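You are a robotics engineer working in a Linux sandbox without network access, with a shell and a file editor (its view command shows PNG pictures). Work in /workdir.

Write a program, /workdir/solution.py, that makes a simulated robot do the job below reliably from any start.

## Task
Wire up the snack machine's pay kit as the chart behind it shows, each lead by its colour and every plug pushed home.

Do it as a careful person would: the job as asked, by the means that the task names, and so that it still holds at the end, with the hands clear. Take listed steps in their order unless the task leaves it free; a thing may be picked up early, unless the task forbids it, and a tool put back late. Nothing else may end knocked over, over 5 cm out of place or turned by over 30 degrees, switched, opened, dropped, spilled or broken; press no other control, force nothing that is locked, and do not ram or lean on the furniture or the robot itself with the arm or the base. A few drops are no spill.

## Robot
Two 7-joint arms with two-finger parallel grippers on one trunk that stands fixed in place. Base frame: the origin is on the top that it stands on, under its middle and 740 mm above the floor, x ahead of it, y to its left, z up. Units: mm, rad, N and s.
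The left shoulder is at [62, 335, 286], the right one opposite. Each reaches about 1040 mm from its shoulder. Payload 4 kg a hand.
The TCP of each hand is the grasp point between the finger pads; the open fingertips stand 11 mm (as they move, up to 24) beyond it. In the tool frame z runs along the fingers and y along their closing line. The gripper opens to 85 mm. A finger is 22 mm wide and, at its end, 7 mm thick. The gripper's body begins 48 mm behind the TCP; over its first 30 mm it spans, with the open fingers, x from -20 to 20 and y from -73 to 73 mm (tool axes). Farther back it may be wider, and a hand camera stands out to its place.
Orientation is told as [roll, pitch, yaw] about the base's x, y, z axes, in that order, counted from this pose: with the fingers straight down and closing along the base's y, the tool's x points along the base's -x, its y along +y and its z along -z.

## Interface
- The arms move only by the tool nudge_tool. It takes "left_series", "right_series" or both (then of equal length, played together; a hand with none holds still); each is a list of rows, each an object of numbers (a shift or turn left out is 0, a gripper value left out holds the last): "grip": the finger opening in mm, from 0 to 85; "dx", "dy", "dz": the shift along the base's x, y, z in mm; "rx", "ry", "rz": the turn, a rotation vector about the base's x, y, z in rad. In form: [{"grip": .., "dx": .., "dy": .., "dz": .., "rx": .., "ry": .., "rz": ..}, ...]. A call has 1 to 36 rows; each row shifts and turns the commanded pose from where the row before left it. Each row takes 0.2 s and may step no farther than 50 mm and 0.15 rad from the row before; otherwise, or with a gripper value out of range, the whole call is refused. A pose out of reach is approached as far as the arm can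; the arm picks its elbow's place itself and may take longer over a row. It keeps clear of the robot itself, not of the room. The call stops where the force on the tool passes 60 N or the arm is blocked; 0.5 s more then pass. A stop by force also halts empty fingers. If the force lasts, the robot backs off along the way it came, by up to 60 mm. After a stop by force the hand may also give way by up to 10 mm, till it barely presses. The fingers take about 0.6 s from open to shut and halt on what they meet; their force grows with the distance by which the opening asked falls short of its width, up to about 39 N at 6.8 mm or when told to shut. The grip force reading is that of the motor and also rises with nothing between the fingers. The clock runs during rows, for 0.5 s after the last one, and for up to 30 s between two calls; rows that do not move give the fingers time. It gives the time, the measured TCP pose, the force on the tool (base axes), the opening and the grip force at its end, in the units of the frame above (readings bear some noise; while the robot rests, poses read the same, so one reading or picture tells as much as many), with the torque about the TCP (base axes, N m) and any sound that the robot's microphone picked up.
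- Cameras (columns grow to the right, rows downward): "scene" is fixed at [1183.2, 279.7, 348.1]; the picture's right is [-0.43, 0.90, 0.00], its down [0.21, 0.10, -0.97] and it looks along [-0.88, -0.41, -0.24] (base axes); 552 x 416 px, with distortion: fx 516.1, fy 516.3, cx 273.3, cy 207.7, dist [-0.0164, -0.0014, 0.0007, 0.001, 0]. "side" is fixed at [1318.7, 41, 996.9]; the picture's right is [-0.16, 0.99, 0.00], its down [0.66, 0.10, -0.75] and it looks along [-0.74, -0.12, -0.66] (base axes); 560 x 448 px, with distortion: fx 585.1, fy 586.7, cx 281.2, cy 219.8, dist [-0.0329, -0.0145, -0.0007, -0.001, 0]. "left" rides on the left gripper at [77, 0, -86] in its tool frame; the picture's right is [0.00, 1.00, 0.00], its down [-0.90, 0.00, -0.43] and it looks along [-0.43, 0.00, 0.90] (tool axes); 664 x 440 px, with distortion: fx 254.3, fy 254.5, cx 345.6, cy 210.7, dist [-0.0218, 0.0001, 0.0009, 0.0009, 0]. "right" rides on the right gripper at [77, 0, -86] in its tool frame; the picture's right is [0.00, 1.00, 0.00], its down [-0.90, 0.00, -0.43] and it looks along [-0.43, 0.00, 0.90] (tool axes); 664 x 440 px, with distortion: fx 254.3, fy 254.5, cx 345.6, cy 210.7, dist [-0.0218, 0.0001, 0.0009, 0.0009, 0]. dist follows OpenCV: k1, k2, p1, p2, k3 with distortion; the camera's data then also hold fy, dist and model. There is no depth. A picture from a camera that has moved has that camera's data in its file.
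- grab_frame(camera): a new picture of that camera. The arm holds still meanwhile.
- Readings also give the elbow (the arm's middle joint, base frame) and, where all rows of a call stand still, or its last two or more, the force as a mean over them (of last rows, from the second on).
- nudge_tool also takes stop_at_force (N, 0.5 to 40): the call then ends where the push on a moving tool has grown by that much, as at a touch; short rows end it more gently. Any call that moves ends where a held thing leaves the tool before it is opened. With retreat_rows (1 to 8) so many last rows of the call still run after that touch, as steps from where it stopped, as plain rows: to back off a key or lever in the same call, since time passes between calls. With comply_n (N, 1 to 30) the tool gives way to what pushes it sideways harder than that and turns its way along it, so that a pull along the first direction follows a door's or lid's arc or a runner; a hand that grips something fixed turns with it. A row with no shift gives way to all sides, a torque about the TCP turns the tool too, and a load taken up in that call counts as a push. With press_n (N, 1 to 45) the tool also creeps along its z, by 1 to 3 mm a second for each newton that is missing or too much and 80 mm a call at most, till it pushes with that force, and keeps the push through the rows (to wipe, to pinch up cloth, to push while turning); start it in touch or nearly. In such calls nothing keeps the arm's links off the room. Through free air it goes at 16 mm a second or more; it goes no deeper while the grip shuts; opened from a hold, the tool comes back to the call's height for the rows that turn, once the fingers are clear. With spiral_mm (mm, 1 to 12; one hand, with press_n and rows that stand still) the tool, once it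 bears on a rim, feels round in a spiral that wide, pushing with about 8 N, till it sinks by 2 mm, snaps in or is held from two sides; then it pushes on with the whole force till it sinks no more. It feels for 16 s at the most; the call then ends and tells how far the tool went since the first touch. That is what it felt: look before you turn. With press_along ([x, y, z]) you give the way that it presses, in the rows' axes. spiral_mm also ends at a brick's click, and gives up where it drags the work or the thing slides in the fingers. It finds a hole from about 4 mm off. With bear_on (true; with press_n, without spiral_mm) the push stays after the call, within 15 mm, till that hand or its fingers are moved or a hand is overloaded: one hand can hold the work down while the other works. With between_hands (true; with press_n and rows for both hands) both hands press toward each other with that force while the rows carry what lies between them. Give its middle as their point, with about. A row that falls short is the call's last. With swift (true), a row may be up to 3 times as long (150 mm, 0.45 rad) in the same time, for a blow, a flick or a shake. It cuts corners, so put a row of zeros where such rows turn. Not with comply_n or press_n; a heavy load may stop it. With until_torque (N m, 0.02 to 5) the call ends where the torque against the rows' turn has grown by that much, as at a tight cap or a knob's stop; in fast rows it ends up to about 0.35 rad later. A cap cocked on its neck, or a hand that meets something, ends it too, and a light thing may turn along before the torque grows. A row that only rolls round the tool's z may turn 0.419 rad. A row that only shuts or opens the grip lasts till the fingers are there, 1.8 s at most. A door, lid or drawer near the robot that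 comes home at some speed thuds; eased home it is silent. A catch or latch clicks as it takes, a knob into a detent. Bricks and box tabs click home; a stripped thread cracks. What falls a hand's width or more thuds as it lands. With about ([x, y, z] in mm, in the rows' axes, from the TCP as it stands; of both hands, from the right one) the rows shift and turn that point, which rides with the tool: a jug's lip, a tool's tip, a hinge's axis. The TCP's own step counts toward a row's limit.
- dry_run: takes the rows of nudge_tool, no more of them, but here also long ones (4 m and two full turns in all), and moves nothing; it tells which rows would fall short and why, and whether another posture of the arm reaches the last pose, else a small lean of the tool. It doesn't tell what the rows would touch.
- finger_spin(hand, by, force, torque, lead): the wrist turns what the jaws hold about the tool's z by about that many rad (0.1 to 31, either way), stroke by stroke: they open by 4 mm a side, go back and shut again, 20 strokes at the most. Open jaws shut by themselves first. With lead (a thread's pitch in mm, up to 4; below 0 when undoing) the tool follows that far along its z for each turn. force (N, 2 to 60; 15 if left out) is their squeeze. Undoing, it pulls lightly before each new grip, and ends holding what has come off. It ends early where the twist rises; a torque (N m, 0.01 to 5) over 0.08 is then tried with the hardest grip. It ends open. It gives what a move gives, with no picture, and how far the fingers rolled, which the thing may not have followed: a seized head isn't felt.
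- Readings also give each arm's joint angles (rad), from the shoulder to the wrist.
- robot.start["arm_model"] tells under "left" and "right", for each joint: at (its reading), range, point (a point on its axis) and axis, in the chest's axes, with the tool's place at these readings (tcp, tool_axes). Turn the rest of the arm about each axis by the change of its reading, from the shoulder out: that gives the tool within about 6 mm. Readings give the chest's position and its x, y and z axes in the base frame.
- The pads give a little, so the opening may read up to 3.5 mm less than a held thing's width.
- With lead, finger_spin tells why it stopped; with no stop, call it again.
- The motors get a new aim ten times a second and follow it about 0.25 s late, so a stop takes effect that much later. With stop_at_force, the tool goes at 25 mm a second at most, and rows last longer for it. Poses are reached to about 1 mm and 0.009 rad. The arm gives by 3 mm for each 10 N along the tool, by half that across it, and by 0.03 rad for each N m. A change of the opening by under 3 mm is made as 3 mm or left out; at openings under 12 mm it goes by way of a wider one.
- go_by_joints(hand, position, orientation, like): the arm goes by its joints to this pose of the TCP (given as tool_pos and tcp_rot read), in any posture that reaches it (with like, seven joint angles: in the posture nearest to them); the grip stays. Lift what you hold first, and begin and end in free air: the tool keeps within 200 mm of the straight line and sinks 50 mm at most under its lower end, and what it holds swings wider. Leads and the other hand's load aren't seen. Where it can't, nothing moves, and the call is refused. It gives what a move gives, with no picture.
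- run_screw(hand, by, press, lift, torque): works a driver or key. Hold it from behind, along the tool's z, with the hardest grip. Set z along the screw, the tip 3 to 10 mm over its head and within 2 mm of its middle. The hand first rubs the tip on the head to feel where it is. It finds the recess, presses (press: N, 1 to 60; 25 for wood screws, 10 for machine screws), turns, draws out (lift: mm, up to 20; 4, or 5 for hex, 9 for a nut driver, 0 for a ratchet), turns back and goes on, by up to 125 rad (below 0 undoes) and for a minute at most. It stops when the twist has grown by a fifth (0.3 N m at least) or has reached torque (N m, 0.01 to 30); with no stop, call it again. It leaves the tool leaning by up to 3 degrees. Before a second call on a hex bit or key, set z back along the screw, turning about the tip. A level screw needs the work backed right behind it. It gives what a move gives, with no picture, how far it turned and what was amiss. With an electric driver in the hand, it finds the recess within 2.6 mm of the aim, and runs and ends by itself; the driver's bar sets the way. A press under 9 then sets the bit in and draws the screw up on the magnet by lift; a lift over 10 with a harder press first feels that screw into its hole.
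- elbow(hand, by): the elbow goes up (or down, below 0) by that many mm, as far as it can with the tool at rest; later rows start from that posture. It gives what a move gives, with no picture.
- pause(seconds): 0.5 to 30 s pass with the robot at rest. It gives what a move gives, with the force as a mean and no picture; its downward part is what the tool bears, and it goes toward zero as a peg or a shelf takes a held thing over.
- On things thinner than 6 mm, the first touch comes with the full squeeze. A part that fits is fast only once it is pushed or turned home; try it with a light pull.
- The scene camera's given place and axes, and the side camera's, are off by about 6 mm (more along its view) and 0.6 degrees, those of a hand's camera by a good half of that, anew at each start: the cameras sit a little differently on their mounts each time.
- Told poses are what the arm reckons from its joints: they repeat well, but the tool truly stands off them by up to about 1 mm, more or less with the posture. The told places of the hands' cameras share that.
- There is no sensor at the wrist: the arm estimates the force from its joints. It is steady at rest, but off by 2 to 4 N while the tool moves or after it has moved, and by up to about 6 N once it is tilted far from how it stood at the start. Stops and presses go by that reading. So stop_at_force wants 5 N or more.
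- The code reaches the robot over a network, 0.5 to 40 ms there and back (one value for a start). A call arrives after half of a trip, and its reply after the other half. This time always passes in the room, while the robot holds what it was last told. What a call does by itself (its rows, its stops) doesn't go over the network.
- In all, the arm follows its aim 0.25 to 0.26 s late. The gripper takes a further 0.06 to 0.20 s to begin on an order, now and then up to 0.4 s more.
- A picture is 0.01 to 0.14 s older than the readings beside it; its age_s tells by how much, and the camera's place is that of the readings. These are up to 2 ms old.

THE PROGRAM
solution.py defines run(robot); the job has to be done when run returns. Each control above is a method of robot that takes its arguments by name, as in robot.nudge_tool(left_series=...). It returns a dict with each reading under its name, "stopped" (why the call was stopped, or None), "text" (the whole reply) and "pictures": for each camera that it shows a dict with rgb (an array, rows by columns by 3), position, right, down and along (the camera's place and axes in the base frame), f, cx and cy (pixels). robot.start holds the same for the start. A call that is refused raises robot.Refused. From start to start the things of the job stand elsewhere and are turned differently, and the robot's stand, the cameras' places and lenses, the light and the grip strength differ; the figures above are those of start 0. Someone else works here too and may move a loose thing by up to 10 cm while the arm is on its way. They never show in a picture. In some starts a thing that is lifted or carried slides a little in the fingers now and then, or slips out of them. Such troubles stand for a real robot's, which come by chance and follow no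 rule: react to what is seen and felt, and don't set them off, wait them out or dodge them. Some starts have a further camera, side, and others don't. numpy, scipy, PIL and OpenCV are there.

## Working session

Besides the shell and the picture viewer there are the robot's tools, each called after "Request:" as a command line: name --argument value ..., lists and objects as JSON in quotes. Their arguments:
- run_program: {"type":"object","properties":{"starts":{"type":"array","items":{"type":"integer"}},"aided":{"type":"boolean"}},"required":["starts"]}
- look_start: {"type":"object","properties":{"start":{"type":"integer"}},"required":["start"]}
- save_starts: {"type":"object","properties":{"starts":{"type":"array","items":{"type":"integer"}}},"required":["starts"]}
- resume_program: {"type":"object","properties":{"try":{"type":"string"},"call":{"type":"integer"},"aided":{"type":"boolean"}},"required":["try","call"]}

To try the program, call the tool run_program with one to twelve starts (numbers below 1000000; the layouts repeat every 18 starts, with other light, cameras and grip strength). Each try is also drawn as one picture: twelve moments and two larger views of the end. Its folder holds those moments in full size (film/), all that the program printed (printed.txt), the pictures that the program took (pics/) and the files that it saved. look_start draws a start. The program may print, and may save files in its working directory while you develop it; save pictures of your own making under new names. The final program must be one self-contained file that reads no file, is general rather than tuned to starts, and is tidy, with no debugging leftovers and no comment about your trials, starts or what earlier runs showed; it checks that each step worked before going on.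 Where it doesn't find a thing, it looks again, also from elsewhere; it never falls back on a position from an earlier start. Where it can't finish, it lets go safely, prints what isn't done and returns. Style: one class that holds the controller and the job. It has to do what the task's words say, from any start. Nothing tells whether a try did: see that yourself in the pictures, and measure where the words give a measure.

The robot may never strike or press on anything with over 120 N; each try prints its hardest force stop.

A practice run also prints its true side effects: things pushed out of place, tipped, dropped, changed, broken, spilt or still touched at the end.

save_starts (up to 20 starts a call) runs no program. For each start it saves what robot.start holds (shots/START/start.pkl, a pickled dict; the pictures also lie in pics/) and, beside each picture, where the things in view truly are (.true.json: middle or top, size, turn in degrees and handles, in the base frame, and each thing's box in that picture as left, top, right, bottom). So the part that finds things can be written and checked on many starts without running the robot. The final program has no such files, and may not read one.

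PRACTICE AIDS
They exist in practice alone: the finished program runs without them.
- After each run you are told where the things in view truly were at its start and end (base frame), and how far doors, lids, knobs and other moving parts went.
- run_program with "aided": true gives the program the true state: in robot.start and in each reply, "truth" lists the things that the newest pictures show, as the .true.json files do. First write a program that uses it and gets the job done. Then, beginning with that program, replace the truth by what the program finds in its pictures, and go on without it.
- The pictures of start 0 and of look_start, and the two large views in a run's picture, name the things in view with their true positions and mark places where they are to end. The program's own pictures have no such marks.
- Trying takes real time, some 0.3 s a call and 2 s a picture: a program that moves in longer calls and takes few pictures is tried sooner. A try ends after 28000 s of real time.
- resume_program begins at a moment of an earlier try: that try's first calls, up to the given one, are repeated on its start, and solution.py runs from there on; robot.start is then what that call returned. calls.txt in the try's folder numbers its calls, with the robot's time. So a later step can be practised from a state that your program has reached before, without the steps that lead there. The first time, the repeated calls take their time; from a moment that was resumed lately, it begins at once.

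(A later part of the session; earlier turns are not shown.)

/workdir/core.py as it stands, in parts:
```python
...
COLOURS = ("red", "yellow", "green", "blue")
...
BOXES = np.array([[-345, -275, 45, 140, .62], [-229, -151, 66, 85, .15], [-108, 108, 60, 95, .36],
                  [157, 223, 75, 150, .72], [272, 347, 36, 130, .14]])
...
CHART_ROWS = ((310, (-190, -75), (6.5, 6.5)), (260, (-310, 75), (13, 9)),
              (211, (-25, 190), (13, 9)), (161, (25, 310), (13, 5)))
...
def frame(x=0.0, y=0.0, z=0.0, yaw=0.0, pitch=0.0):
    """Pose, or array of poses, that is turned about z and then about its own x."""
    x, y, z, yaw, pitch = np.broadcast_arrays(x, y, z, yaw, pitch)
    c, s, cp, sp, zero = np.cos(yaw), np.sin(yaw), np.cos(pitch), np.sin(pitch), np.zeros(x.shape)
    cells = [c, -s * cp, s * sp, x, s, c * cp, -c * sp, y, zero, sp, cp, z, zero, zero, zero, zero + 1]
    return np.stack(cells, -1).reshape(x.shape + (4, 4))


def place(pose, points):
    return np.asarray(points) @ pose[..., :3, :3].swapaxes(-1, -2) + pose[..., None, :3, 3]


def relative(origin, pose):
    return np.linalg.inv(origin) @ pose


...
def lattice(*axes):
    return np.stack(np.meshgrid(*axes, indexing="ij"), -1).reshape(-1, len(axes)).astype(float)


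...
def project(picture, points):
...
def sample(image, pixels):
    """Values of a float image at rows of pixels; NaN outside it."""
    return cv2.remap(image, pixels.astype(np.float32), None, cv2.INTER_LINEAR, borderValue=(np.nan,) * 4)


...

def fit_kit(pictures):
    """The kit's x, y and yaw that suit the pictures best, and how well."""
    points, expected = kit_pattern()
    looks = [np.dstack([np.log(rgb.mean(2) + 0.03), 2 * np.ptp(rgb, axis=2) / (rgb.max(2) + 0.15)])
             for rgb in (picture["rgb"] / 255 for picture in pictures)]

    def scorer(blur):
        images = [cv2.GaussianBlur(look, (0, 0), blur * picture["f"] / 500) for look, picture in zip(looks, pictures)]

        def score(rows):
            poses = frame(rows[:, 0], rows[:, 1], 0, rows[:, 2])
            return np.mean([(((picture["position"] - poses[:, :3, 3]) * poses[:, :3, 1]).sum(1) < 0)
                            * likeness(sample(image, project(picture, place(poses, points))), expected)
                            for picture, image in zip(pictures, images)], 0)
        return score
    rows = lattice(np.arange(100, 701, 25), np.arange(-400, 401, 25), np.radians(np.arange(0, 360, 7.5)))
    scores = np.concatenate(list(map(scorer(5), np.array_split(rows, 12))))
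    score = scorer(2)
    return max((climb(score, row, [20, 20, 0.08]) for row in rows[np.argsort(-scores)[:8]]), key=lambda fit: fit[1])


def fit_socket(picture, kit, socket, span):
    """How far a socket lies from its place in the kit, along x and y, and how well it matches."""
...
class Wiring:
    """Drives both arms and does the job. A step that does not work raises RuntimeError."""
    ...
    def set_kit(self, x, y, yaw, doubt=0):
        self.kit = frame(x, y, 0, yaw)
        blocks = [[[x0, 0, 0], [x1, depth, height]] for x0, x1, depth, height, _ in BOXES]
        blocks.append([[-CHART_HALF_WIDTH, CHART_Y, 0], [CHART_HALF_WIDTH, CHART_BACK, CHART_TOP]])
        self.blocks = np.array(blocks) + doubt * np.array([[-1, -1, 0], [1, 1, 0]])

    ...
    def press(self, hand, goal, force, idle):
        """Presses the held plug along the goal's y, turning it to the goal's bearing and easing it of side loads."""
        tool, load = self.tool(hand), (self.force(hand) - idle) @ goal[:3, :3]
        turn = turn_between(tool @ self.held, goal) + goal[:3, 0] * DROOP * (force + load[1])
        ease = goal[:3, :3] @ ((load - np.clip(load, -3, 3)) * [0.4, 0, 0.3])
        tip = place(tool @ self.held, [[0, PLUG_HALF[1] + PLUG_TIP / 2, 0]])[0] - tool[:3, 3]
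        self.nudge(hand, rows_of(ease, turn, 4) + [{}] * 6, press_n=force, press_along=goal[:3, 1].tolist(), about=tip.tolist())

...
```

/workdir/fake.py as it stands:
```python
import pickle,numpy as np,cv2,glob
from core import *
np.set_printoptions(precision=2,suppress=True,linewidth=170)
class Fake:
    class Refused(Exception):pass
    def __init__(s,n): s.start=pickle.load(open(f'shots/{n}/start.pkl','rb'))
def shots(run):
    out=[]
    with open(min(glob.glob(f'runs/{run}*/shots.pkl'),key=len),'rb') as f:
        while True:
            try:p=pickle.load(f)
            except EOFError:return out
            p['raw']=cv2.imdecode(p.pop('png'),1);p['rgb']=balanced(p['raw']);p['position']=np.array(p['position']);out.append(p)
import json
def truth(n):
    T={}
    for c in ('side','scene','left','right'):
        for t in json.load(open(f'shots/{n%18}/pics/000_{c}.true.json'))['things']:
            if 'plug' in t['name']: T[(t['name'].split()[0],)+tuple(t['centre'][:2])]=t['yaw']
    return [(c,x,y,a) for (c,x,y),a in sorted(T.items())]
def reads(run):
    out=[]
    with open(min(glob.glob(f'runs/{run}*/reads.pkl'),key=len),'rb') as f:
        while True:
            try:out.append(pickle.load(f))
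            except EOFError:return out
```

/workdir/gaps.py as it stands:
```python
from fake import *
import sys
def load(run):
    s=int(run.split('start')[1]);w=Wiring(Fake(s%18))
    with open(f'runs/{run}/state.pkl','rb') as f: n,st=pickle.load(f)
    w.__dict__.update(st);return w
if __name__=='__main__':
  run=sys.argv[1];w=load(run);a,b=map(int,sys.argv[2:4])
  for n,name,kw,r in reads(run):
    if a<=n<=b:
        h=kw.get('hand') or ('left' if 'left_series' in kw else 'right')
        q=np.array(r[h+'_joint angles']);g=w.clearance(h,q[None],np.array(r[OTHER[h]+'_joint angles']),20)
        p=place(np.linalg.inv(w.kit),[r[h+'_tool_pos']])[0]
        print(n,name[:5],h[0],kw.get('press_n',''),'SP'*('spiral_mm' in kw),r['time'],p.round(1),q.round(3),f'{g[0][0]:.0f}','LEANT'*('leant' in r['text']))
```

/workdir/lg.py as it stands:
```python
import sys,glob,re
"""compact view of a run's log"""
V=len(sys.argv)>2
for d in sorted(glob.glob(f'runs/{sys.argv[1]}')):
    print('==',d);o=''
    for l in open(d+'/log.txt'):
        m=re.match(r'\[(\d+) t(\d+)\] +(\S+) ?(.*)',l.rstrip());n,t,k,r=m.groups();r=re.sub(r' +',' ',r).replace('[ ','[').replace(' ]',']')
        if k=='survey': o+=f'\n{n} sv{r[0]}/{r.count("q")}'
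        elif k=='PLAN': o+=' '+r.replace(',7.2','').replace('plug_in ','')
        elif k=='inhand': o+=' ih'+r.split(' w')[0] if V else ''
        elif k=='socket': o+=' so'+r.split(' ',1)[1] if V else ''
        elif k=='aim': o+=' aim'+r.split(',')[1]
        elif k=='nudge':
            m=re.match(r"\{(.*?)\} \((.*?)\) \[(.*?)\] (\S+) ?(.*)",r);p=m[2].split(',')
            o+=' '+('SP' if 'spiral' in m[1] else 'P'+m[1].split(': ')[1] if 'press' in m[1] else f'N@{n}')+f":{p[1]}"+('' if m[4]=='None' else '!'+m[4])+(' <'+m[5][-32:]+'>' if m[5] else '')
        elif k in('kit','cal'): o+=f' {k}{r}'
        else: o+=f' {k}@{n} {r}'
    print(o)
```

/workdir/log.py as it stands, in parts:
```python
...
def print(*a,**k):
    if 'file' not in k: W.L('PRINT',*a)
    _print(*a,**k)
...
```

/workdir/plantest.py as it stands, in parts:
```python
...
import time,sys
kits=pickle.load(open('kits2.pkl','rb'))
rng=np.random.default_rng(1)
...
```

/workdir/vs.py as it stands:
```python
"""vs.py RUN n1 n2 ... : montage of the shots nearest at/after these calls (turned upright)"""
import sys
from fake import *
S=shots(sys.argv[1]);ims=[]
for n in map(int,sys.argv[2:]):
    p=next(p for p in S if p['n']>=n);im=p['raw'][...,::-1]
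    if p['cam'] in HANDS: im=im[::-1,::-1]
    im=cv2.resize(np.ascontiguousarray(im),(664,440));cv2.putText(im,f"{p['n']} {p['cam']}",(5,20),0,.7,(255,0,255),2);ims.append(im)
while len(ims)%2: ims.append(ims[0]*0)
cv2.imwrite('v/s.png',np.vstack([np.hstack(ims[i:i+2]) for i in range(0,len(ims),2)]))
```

```bash
cd /workdir
cat > top.py <<'EOF'
from fake import *
kits=pickle.load(open('kits2.pkl','rb'))
C=dict(red=(0,0,220),yellow=(0,200,230),green=(0,150,0),blue=(220,60,0))
ims=[]
for s in range(18):
    w=Wiring(Fake(s));w.set_kit(*kits[s]);p=dict(w.robot.start['pictures']['side']);p['position']=np.array(p['position'])
    xs,ys=np.arange(-420,420,2.),np.arange(20,-420,-2.)
    g=lattice(ys,xs,[3])[:,[1,0,2]];im=np.nan_to_num(sample(p['rgb'].astype(np.float32),project(p,place(w.kit,g)).reshape(len(ys),len(xs),2))).astype(np.uint8)[...,::-1].copy()
    for c,x,y,a in truth(s):
        k=relative(w.kit,frame(x,y));cv2.circle(im,(int((k[0,3]+420)/2),int((20-k[1,3])/2)),4,C[c],1)
    for (_,xx,_),c in zip(CHART_ROWS,COLOURS):
        for x in xx: cv2.line(im,((x+420)//2,0),((x+420)//2,14),C[c],3)
    cv2.putText(im,str(s),(5,210),0,.8,(255,0,255),2);ims.append(im)
cv2.imwrite('v/top.png',np.vstack([np.hstack(ims[i:i+3]) for i in range(0,18,3)]))
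EOF
python3 top.py
```

```text
(no output)
```

View /workdir/v/top.png

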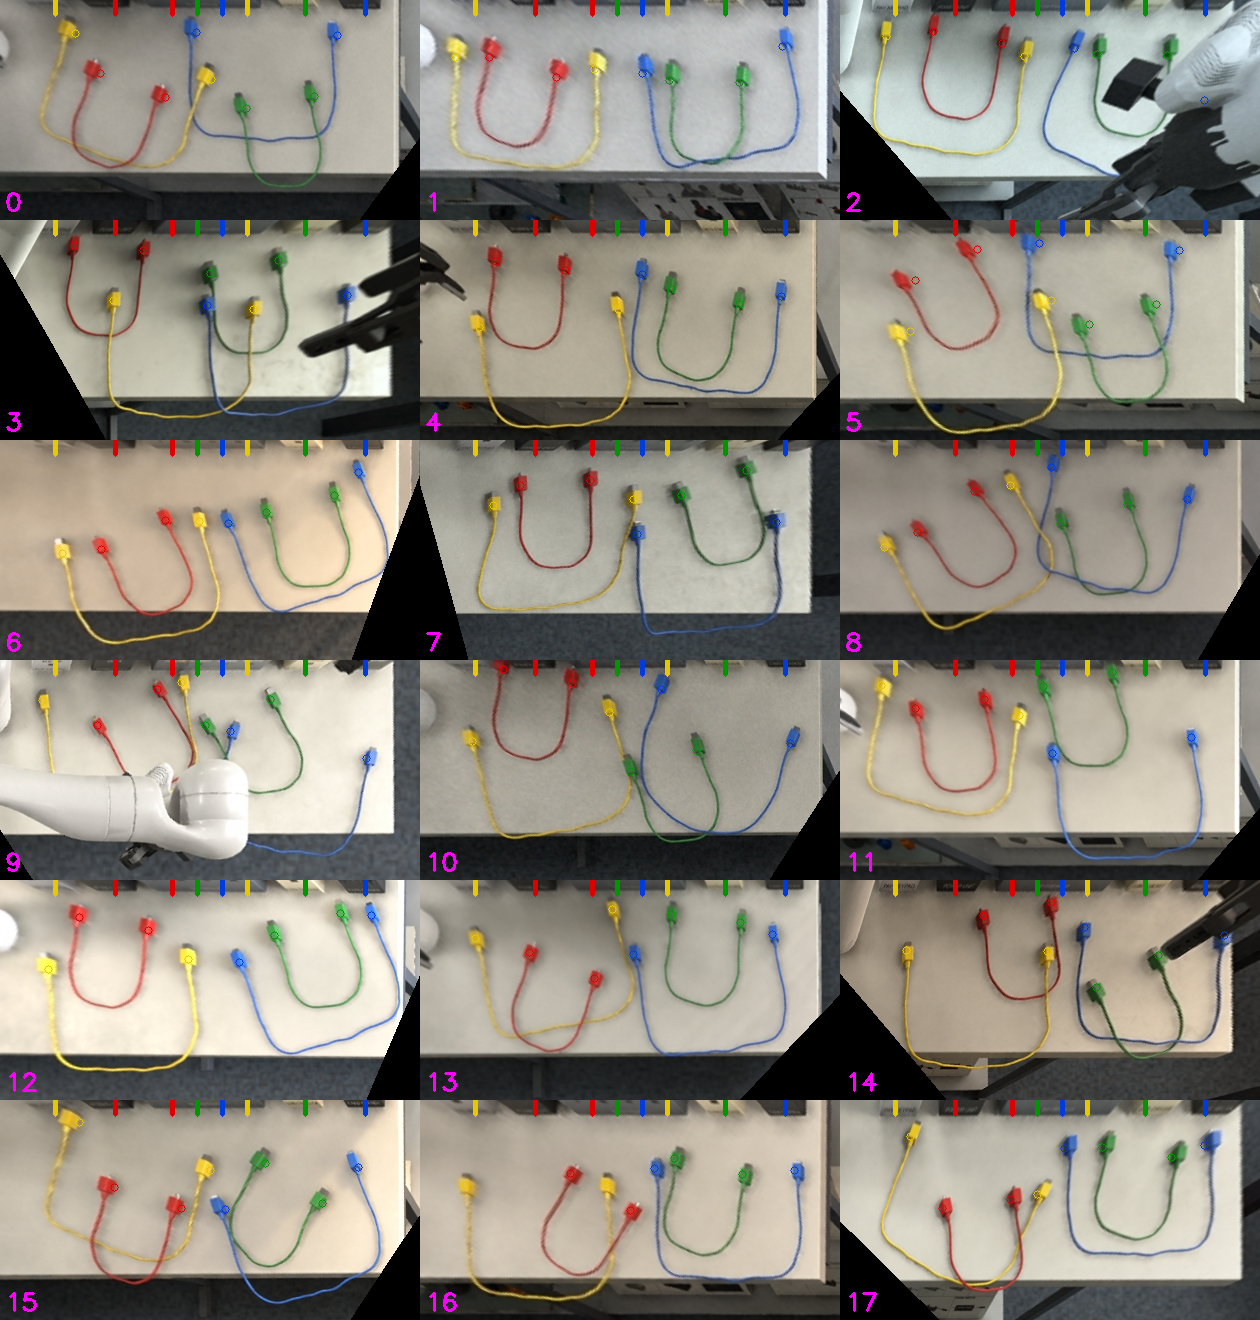

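```bash
cd /workdir && cat > t4.py <<'EOF'
from fake import *
S=shots('020_start10');w=Wiring(Fake(10))
w.set_kit(309.91,53.39,np.radians(44.36));w.sockets=[{"x":x,"hole":h,"colour":c,"shade": BOXES[BOXES[:, 0] < x][-1, 4]} for (_,xs,h),c in zip(CHART_ROWS,COLOURS) for x in xs]
for p in S[2:]:
    f=fit_kit([p]);print(p['n'],p['cam'],f[0]*[1,1,57.3],round(f[1],2),[(s['x'],)+tuple(np.r_[fit_socket(p,w.kit,s,22)].round(1).tolist()) for s in w.sockets if fit_socket(p,w.kit,s,22)[1]>.7])
EOF
python3 t4.py; python3 vs.py 020_start10 14 30 && cp v/s.png v/s1.png; python3 vs.py 020_start1 546 548; python3 -c "
import cv2,numpy as np
cv2.imwrite('v/s.png',np.vstack([cv2.imread('v/s1.png'),cv2.imread('v/s.png')]))"
```

```text
14 right [309.91  53.39  44.36] 0.68 [(-75, -11.0, -9.9, 0.9), (-310, -12.7, -11.7, 0.9), (75, -10.4, -9.2, 0.9), (-25, -10.5, -9.8, 0.9), (190, -8.7, -8.0, 0.9), (25, -10.2, -9.2, 0.8)]
20 left [469.59 -39.5   84.99] 0.46 [(75, -14.4, -7.4, 0.9), (-25, -18.0, -8.7, 0.8), (190, -9.3, -6.3, 1.0), (25, -16.2, -8.0, 0.9)]
26 right [ 321.02 -258.89  239.58] 0.47 [(-190, -8.5, -12.9, 0.9), (-25, -7.7, -12.4, 0.9), (25, -8.6, -12.3, 0.8)]
30 right [494.5  266.02 262.52] 0.5 [(-190, -14.6, -10.3, 0.9), (-75, -12.5, -9.7, 1.0), (75, -9.9, -8.8, 1.0), (-25, -11.7, -9.4, 1.0), (190, -8.0, -8.2, 1.0), (25, -10.7, -9.0, 1.0)]
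32 right [155.5  431.94 102.09] 0.48 [(-190, -11.1, -11.0, 0.9), (-75, -9.2, -10.3, 1.0), (-310, -13.2, -11.8, 1.0), (75, -6.6, -9.4, 0.9), (-25, -8.3, -10.1, 1.0), (25, -7.4, -9.7, 0.9)]
38 left [205.13 109.8  186.27] 0.5 [(75, -18.1, -13.6, 0.9), (190, -15.6, -12.0, 1.0), (310, -12.2, -10.8, 0.8)]
40 left [ 81.11 333.48  67.43] 0.47 [(-75, -19.1, -15.2, 0.8), (75, -15.1, -13.2, 0.9), (-25, -17.8, -14.6, 0.9), (190, -12.3, -11.9, 1.0), (25, -16.5, -13.9, 0.9)]
46 right [229.09 166.45  54.3 ] 0.46 [(-75, -14.6, -9.3, 0.9), (75, -12.2, -7.9, 1.0), (-25, -14.0, -8.8, 1.0), (190, -10.1, -7.2, 1.0), (25, -13.1, -8.4, 0.9), (310, -7.8, -6.3, 0.9)]
49 right [ 87.44 114.04 116.4 ] 0.41 [(-190, -10.7, -11.8, 0.9), (-75, -9.0, -11.4, 1.0), (-310, -12.7, -12.3, 1.0), (-25, -8.6, -11.3, 0.8)]
```

View /workdir/v/s.png

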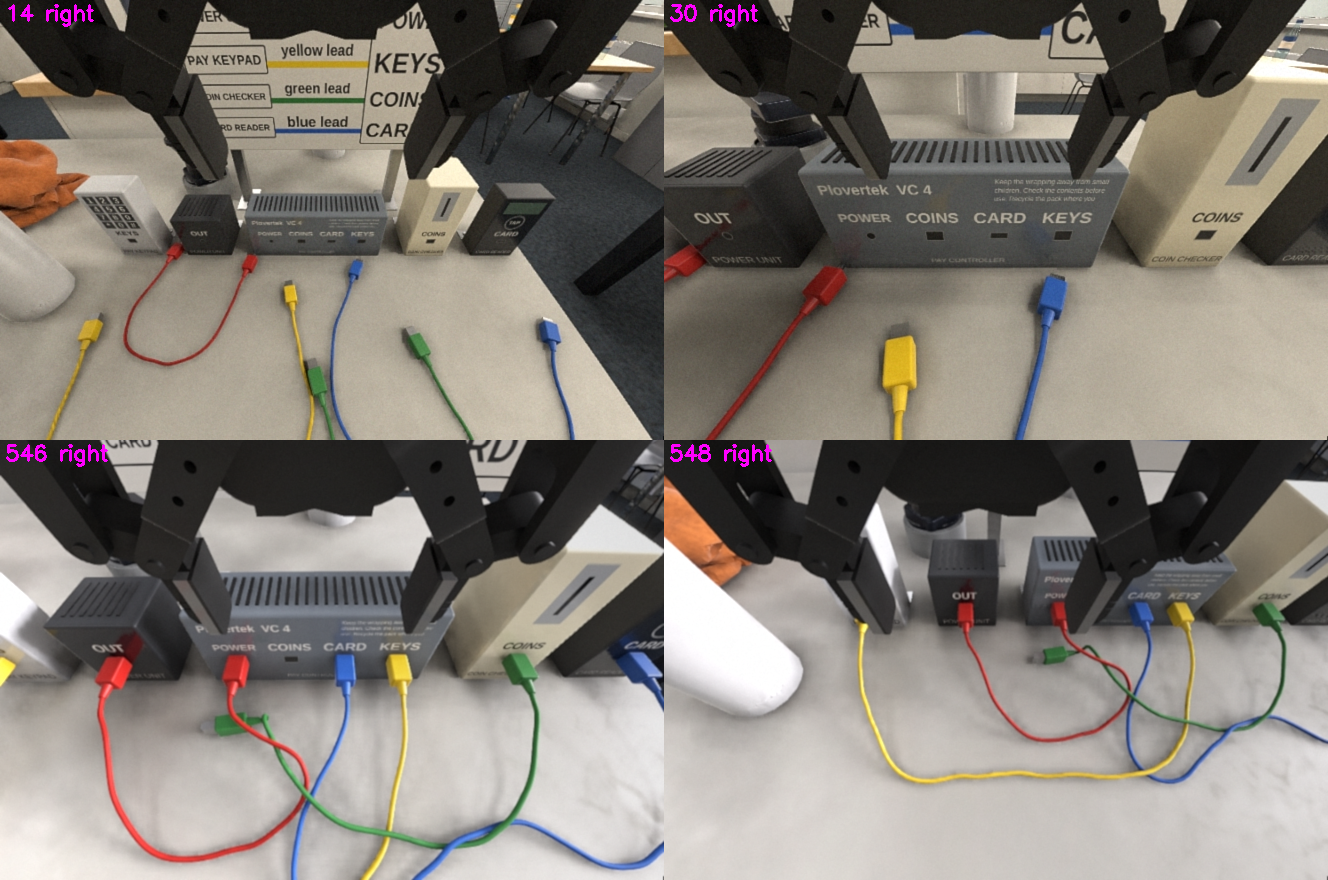

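```bash
cd /workdir && python3 lg.py 020_start3 | cut -c1-170; python3 vs.py 020_start3 140 165 190 345
```

```text
== runs/020_start3
 kit[305. 40.09 45.28] kit[315.46 42.94 45.28] calleft [2.11 -3.27 -2.11] calright [5.56 2.48 -6.39] kit[313.37 35.77 45.11]
47 sv2/8 yellow (-192.2,-136.9,-3) -> -310 relocate right [10 0 4 3] m51 spot(-180.0,-65.0,0) 5.1s
69 sv2/8 yellow (-176.8,-66.6,-0) -> -310 left [3. 0. 8. 6.] m-4 0.2s travel@85 left off 0.005 gap 14 aim-13.4 P10:-18.1 P16:-16.5 P22:-12.0!snap
111 sv2/7 blue (275.0,-126.1,2) -> 310 left [7. 0. 4. 5.4] m12 0.3s travel@127 left off 0.004 gap 17 aim-14.6 P10:-19.0 P16:-17.9 P22:-13.4!snap
147 sv1/6 red (-270.0,-27.2,-4) -> -190 relocate right [50 0 9 3] m37 spot(-210.0,-48.0,0) 4.4s
168 sv1/6 red (-191.9,-47.5,17) -> -190 right [13. 0. 8. 4.5] m34 1.1s aim-13.3 P10:-17.0 P16:-12.4!snap
198 sv1/5 green (141.2,-58.3,11) -> 190 right [20. 0. 4. 3.] m34 0.2s aim-16.5 P10:-19.4 P16:-17.2 P22:-13.1!snap
226 sv1/4 red (-126.0,-55.9,-74) -> -75 pull right None m-142 at(-249.4,-103.6,26.8,-156)[38.74 -58.3 0.] 7.3s
241 sv1/4 red (-120.7,-68.9,-72) -> -75 right [7. 0. 4. 5.4] m13 0.2s aim-11.8 P10:-16.0 P16:-11.3!snap
267 sv1/3 yellow (88.0,-154.6,-13) -> 75 right [13. 0. 8. 4.5] m38 0.2s aim-14.0 P10:-17.9 P16:-16.3 P22:-12.4!snap
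294 sv1/2 green (2.6,-84.4,21) -> -25 right [13. 0. 8. 4.5] m36 0.3s aim-13.6 P10:-17.4 P16:-12.7!snap
316 sv1/1 blue (-6.3,-136.3,12) -> 25 right [13. 0. 8. 4.5] m37 0.2s aim-14.6 P10:-17.4 P16:-12.7!snap seated@344 0.94/-0.8 0.93/-1.6 0.94/-1.1 0.96/-1.4 0.97/-1.7 0.83/-Traceback (most recent call last):
  File "/workdir/vs.py", line 6, in <module>
    p=next(p for p in S if p['n']>=n);im=p['raw'][...,::-1]
StopIteration
```

View /workdir/v/s.png

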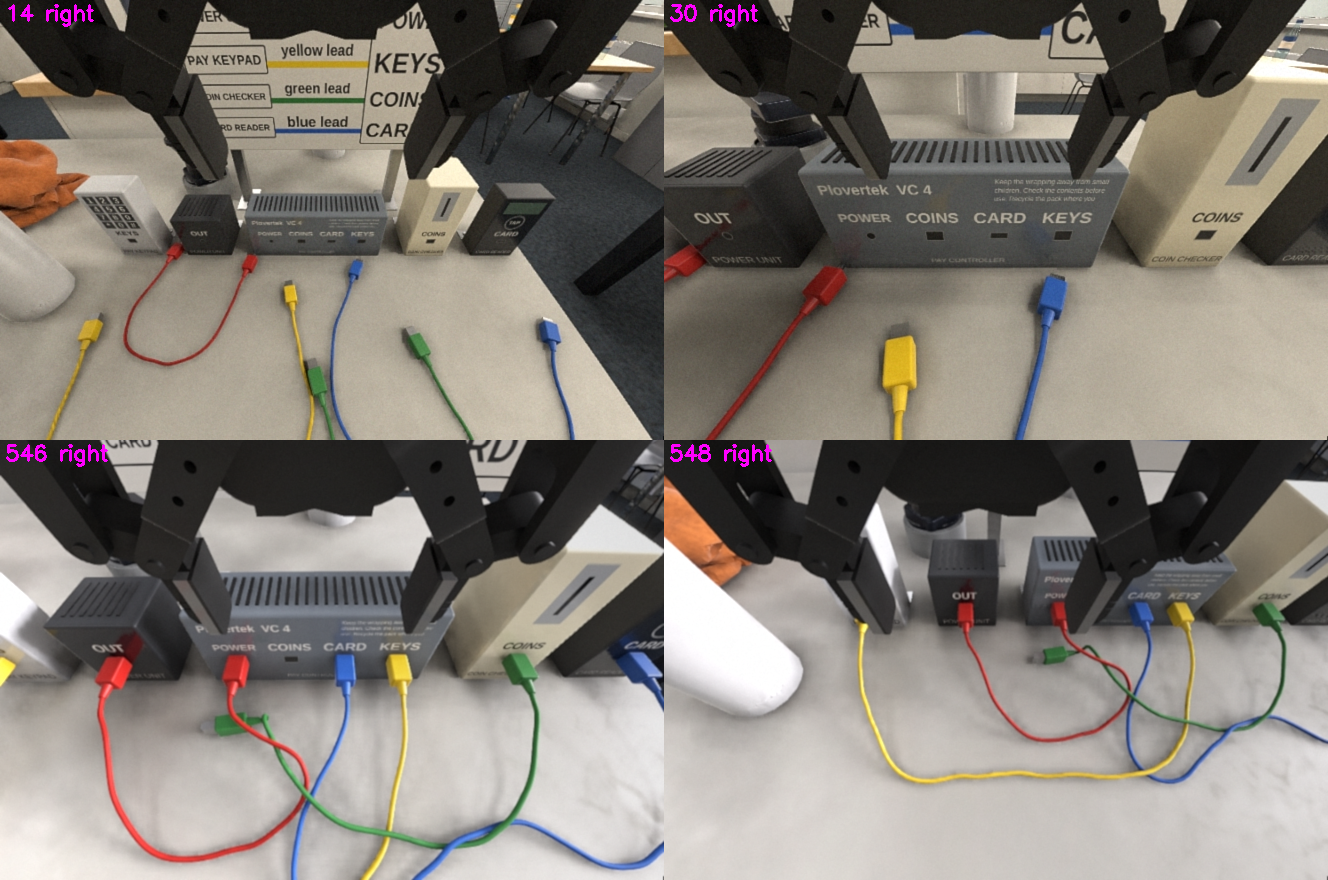

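```bash
cd /workdir && python3 vs.py 020_start3 147 168 226 340
```

```text
(no output)
```

View /workdir/v/s.png

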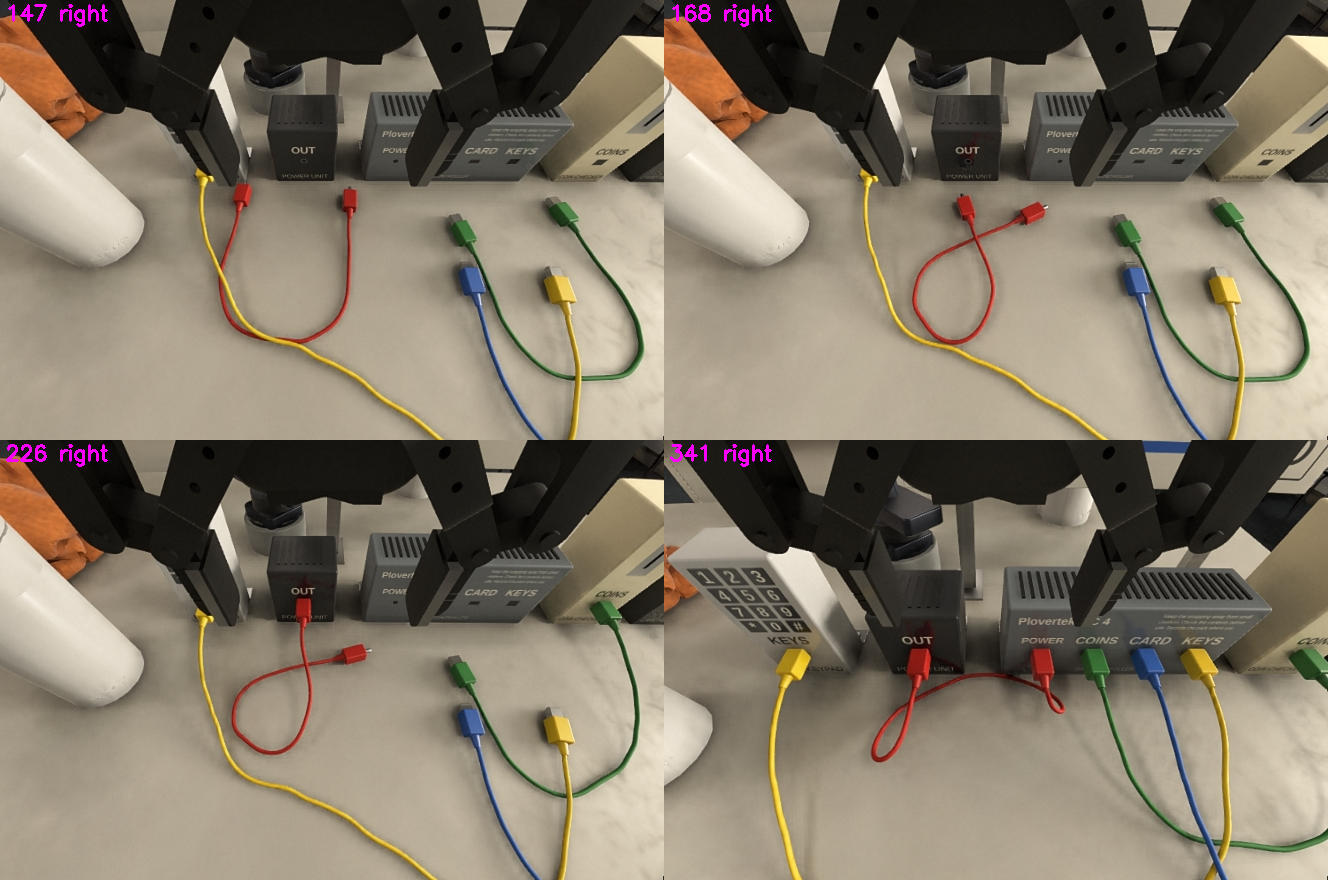

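```bash
cd /workdir && python3 gaps.py 020_start3 148 166 | cut -c1-60; python3 -c "
from fake import *
print([(n,r['right_gripper_width'],r.get('heard')) for n,_,_,r in reads('020_start3') if 150<n<166])"
```

```text
148 nudge r   283.7 [-170.9 -143.4  187.2] [ 0.41  0.11 -0.0
149 go_by r   285.8 [-292.5 -136.1   89.7] [-0.04  0.58 -0.5
150 go_by r   287.7 [-338.5  -81.3   64.7] [-0.48  1.01 -0.9
151 go_by r   289.6 [-271.6  -54.5   86.6] [-0.97  1.45 -1.4
152 go_by r   290.4 [-272.6  -54.3   86.7] [-0.98  1.45 -1.4
154 nudge r   292.5 [-274.3  -55.6   56.3] [-0.98  1.51 -1.2
155 nudge r   294.5 [-274.3  -55.6   27. ] [-0.98  1.56 -1.2
156 nudge r   295.8 [-274.3  -55.6   27. ] [-0.98  1.56 -1.2
157 nudge r   297.1 [-273.8  -55.8   87. ] [-0.99  1.45 -1.4
158 go_by r   299.3 [-291.1  -72.1  192. ] [-0.91  1.26 -1.5
159 go_by r   302.5 [-307.   -59.9  222.4] [-0.41  0.83 -0.6
160 go_by r   305.1 [-259.9  -64.3  169.5] [-0.03  0.59  0.0
161 go_by r   306.7 [-210.4  -75.5   86.3] [ 0.07  0.74  0.1
162 nudge r   307.9 [-210.3  -74.8   42.1] [ 0.05  0.87  0.0
163 nudge r   309.2 [-210.1  -74.5   27.7] [ 0.05  0.92  0.0
164 nudge r   310.3 [-210.   -74.6   27.7] [ 0.05  0.92  0.0
165 nudge r   311.7 [-209.9  -75.2   87.5] [ 0.07  0.73  0.1
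166 go_by r   315.9 [-170.  -143.3  187.5] [ 0.48  0.11  0.0
[(151, 30.0, None), (152, 30.0, None), (154, 30.0, None), (155, 30.0, None), (156, 16.8, None), (157, 16.8, None), (158, 16.8, None), (159, 16.8, None), (160, 16.8, None), (161, 16.8, None), (162, 16.8, None), (163, 16.8, None), (164, 29.5, None), (165, 29.5, None)]
```

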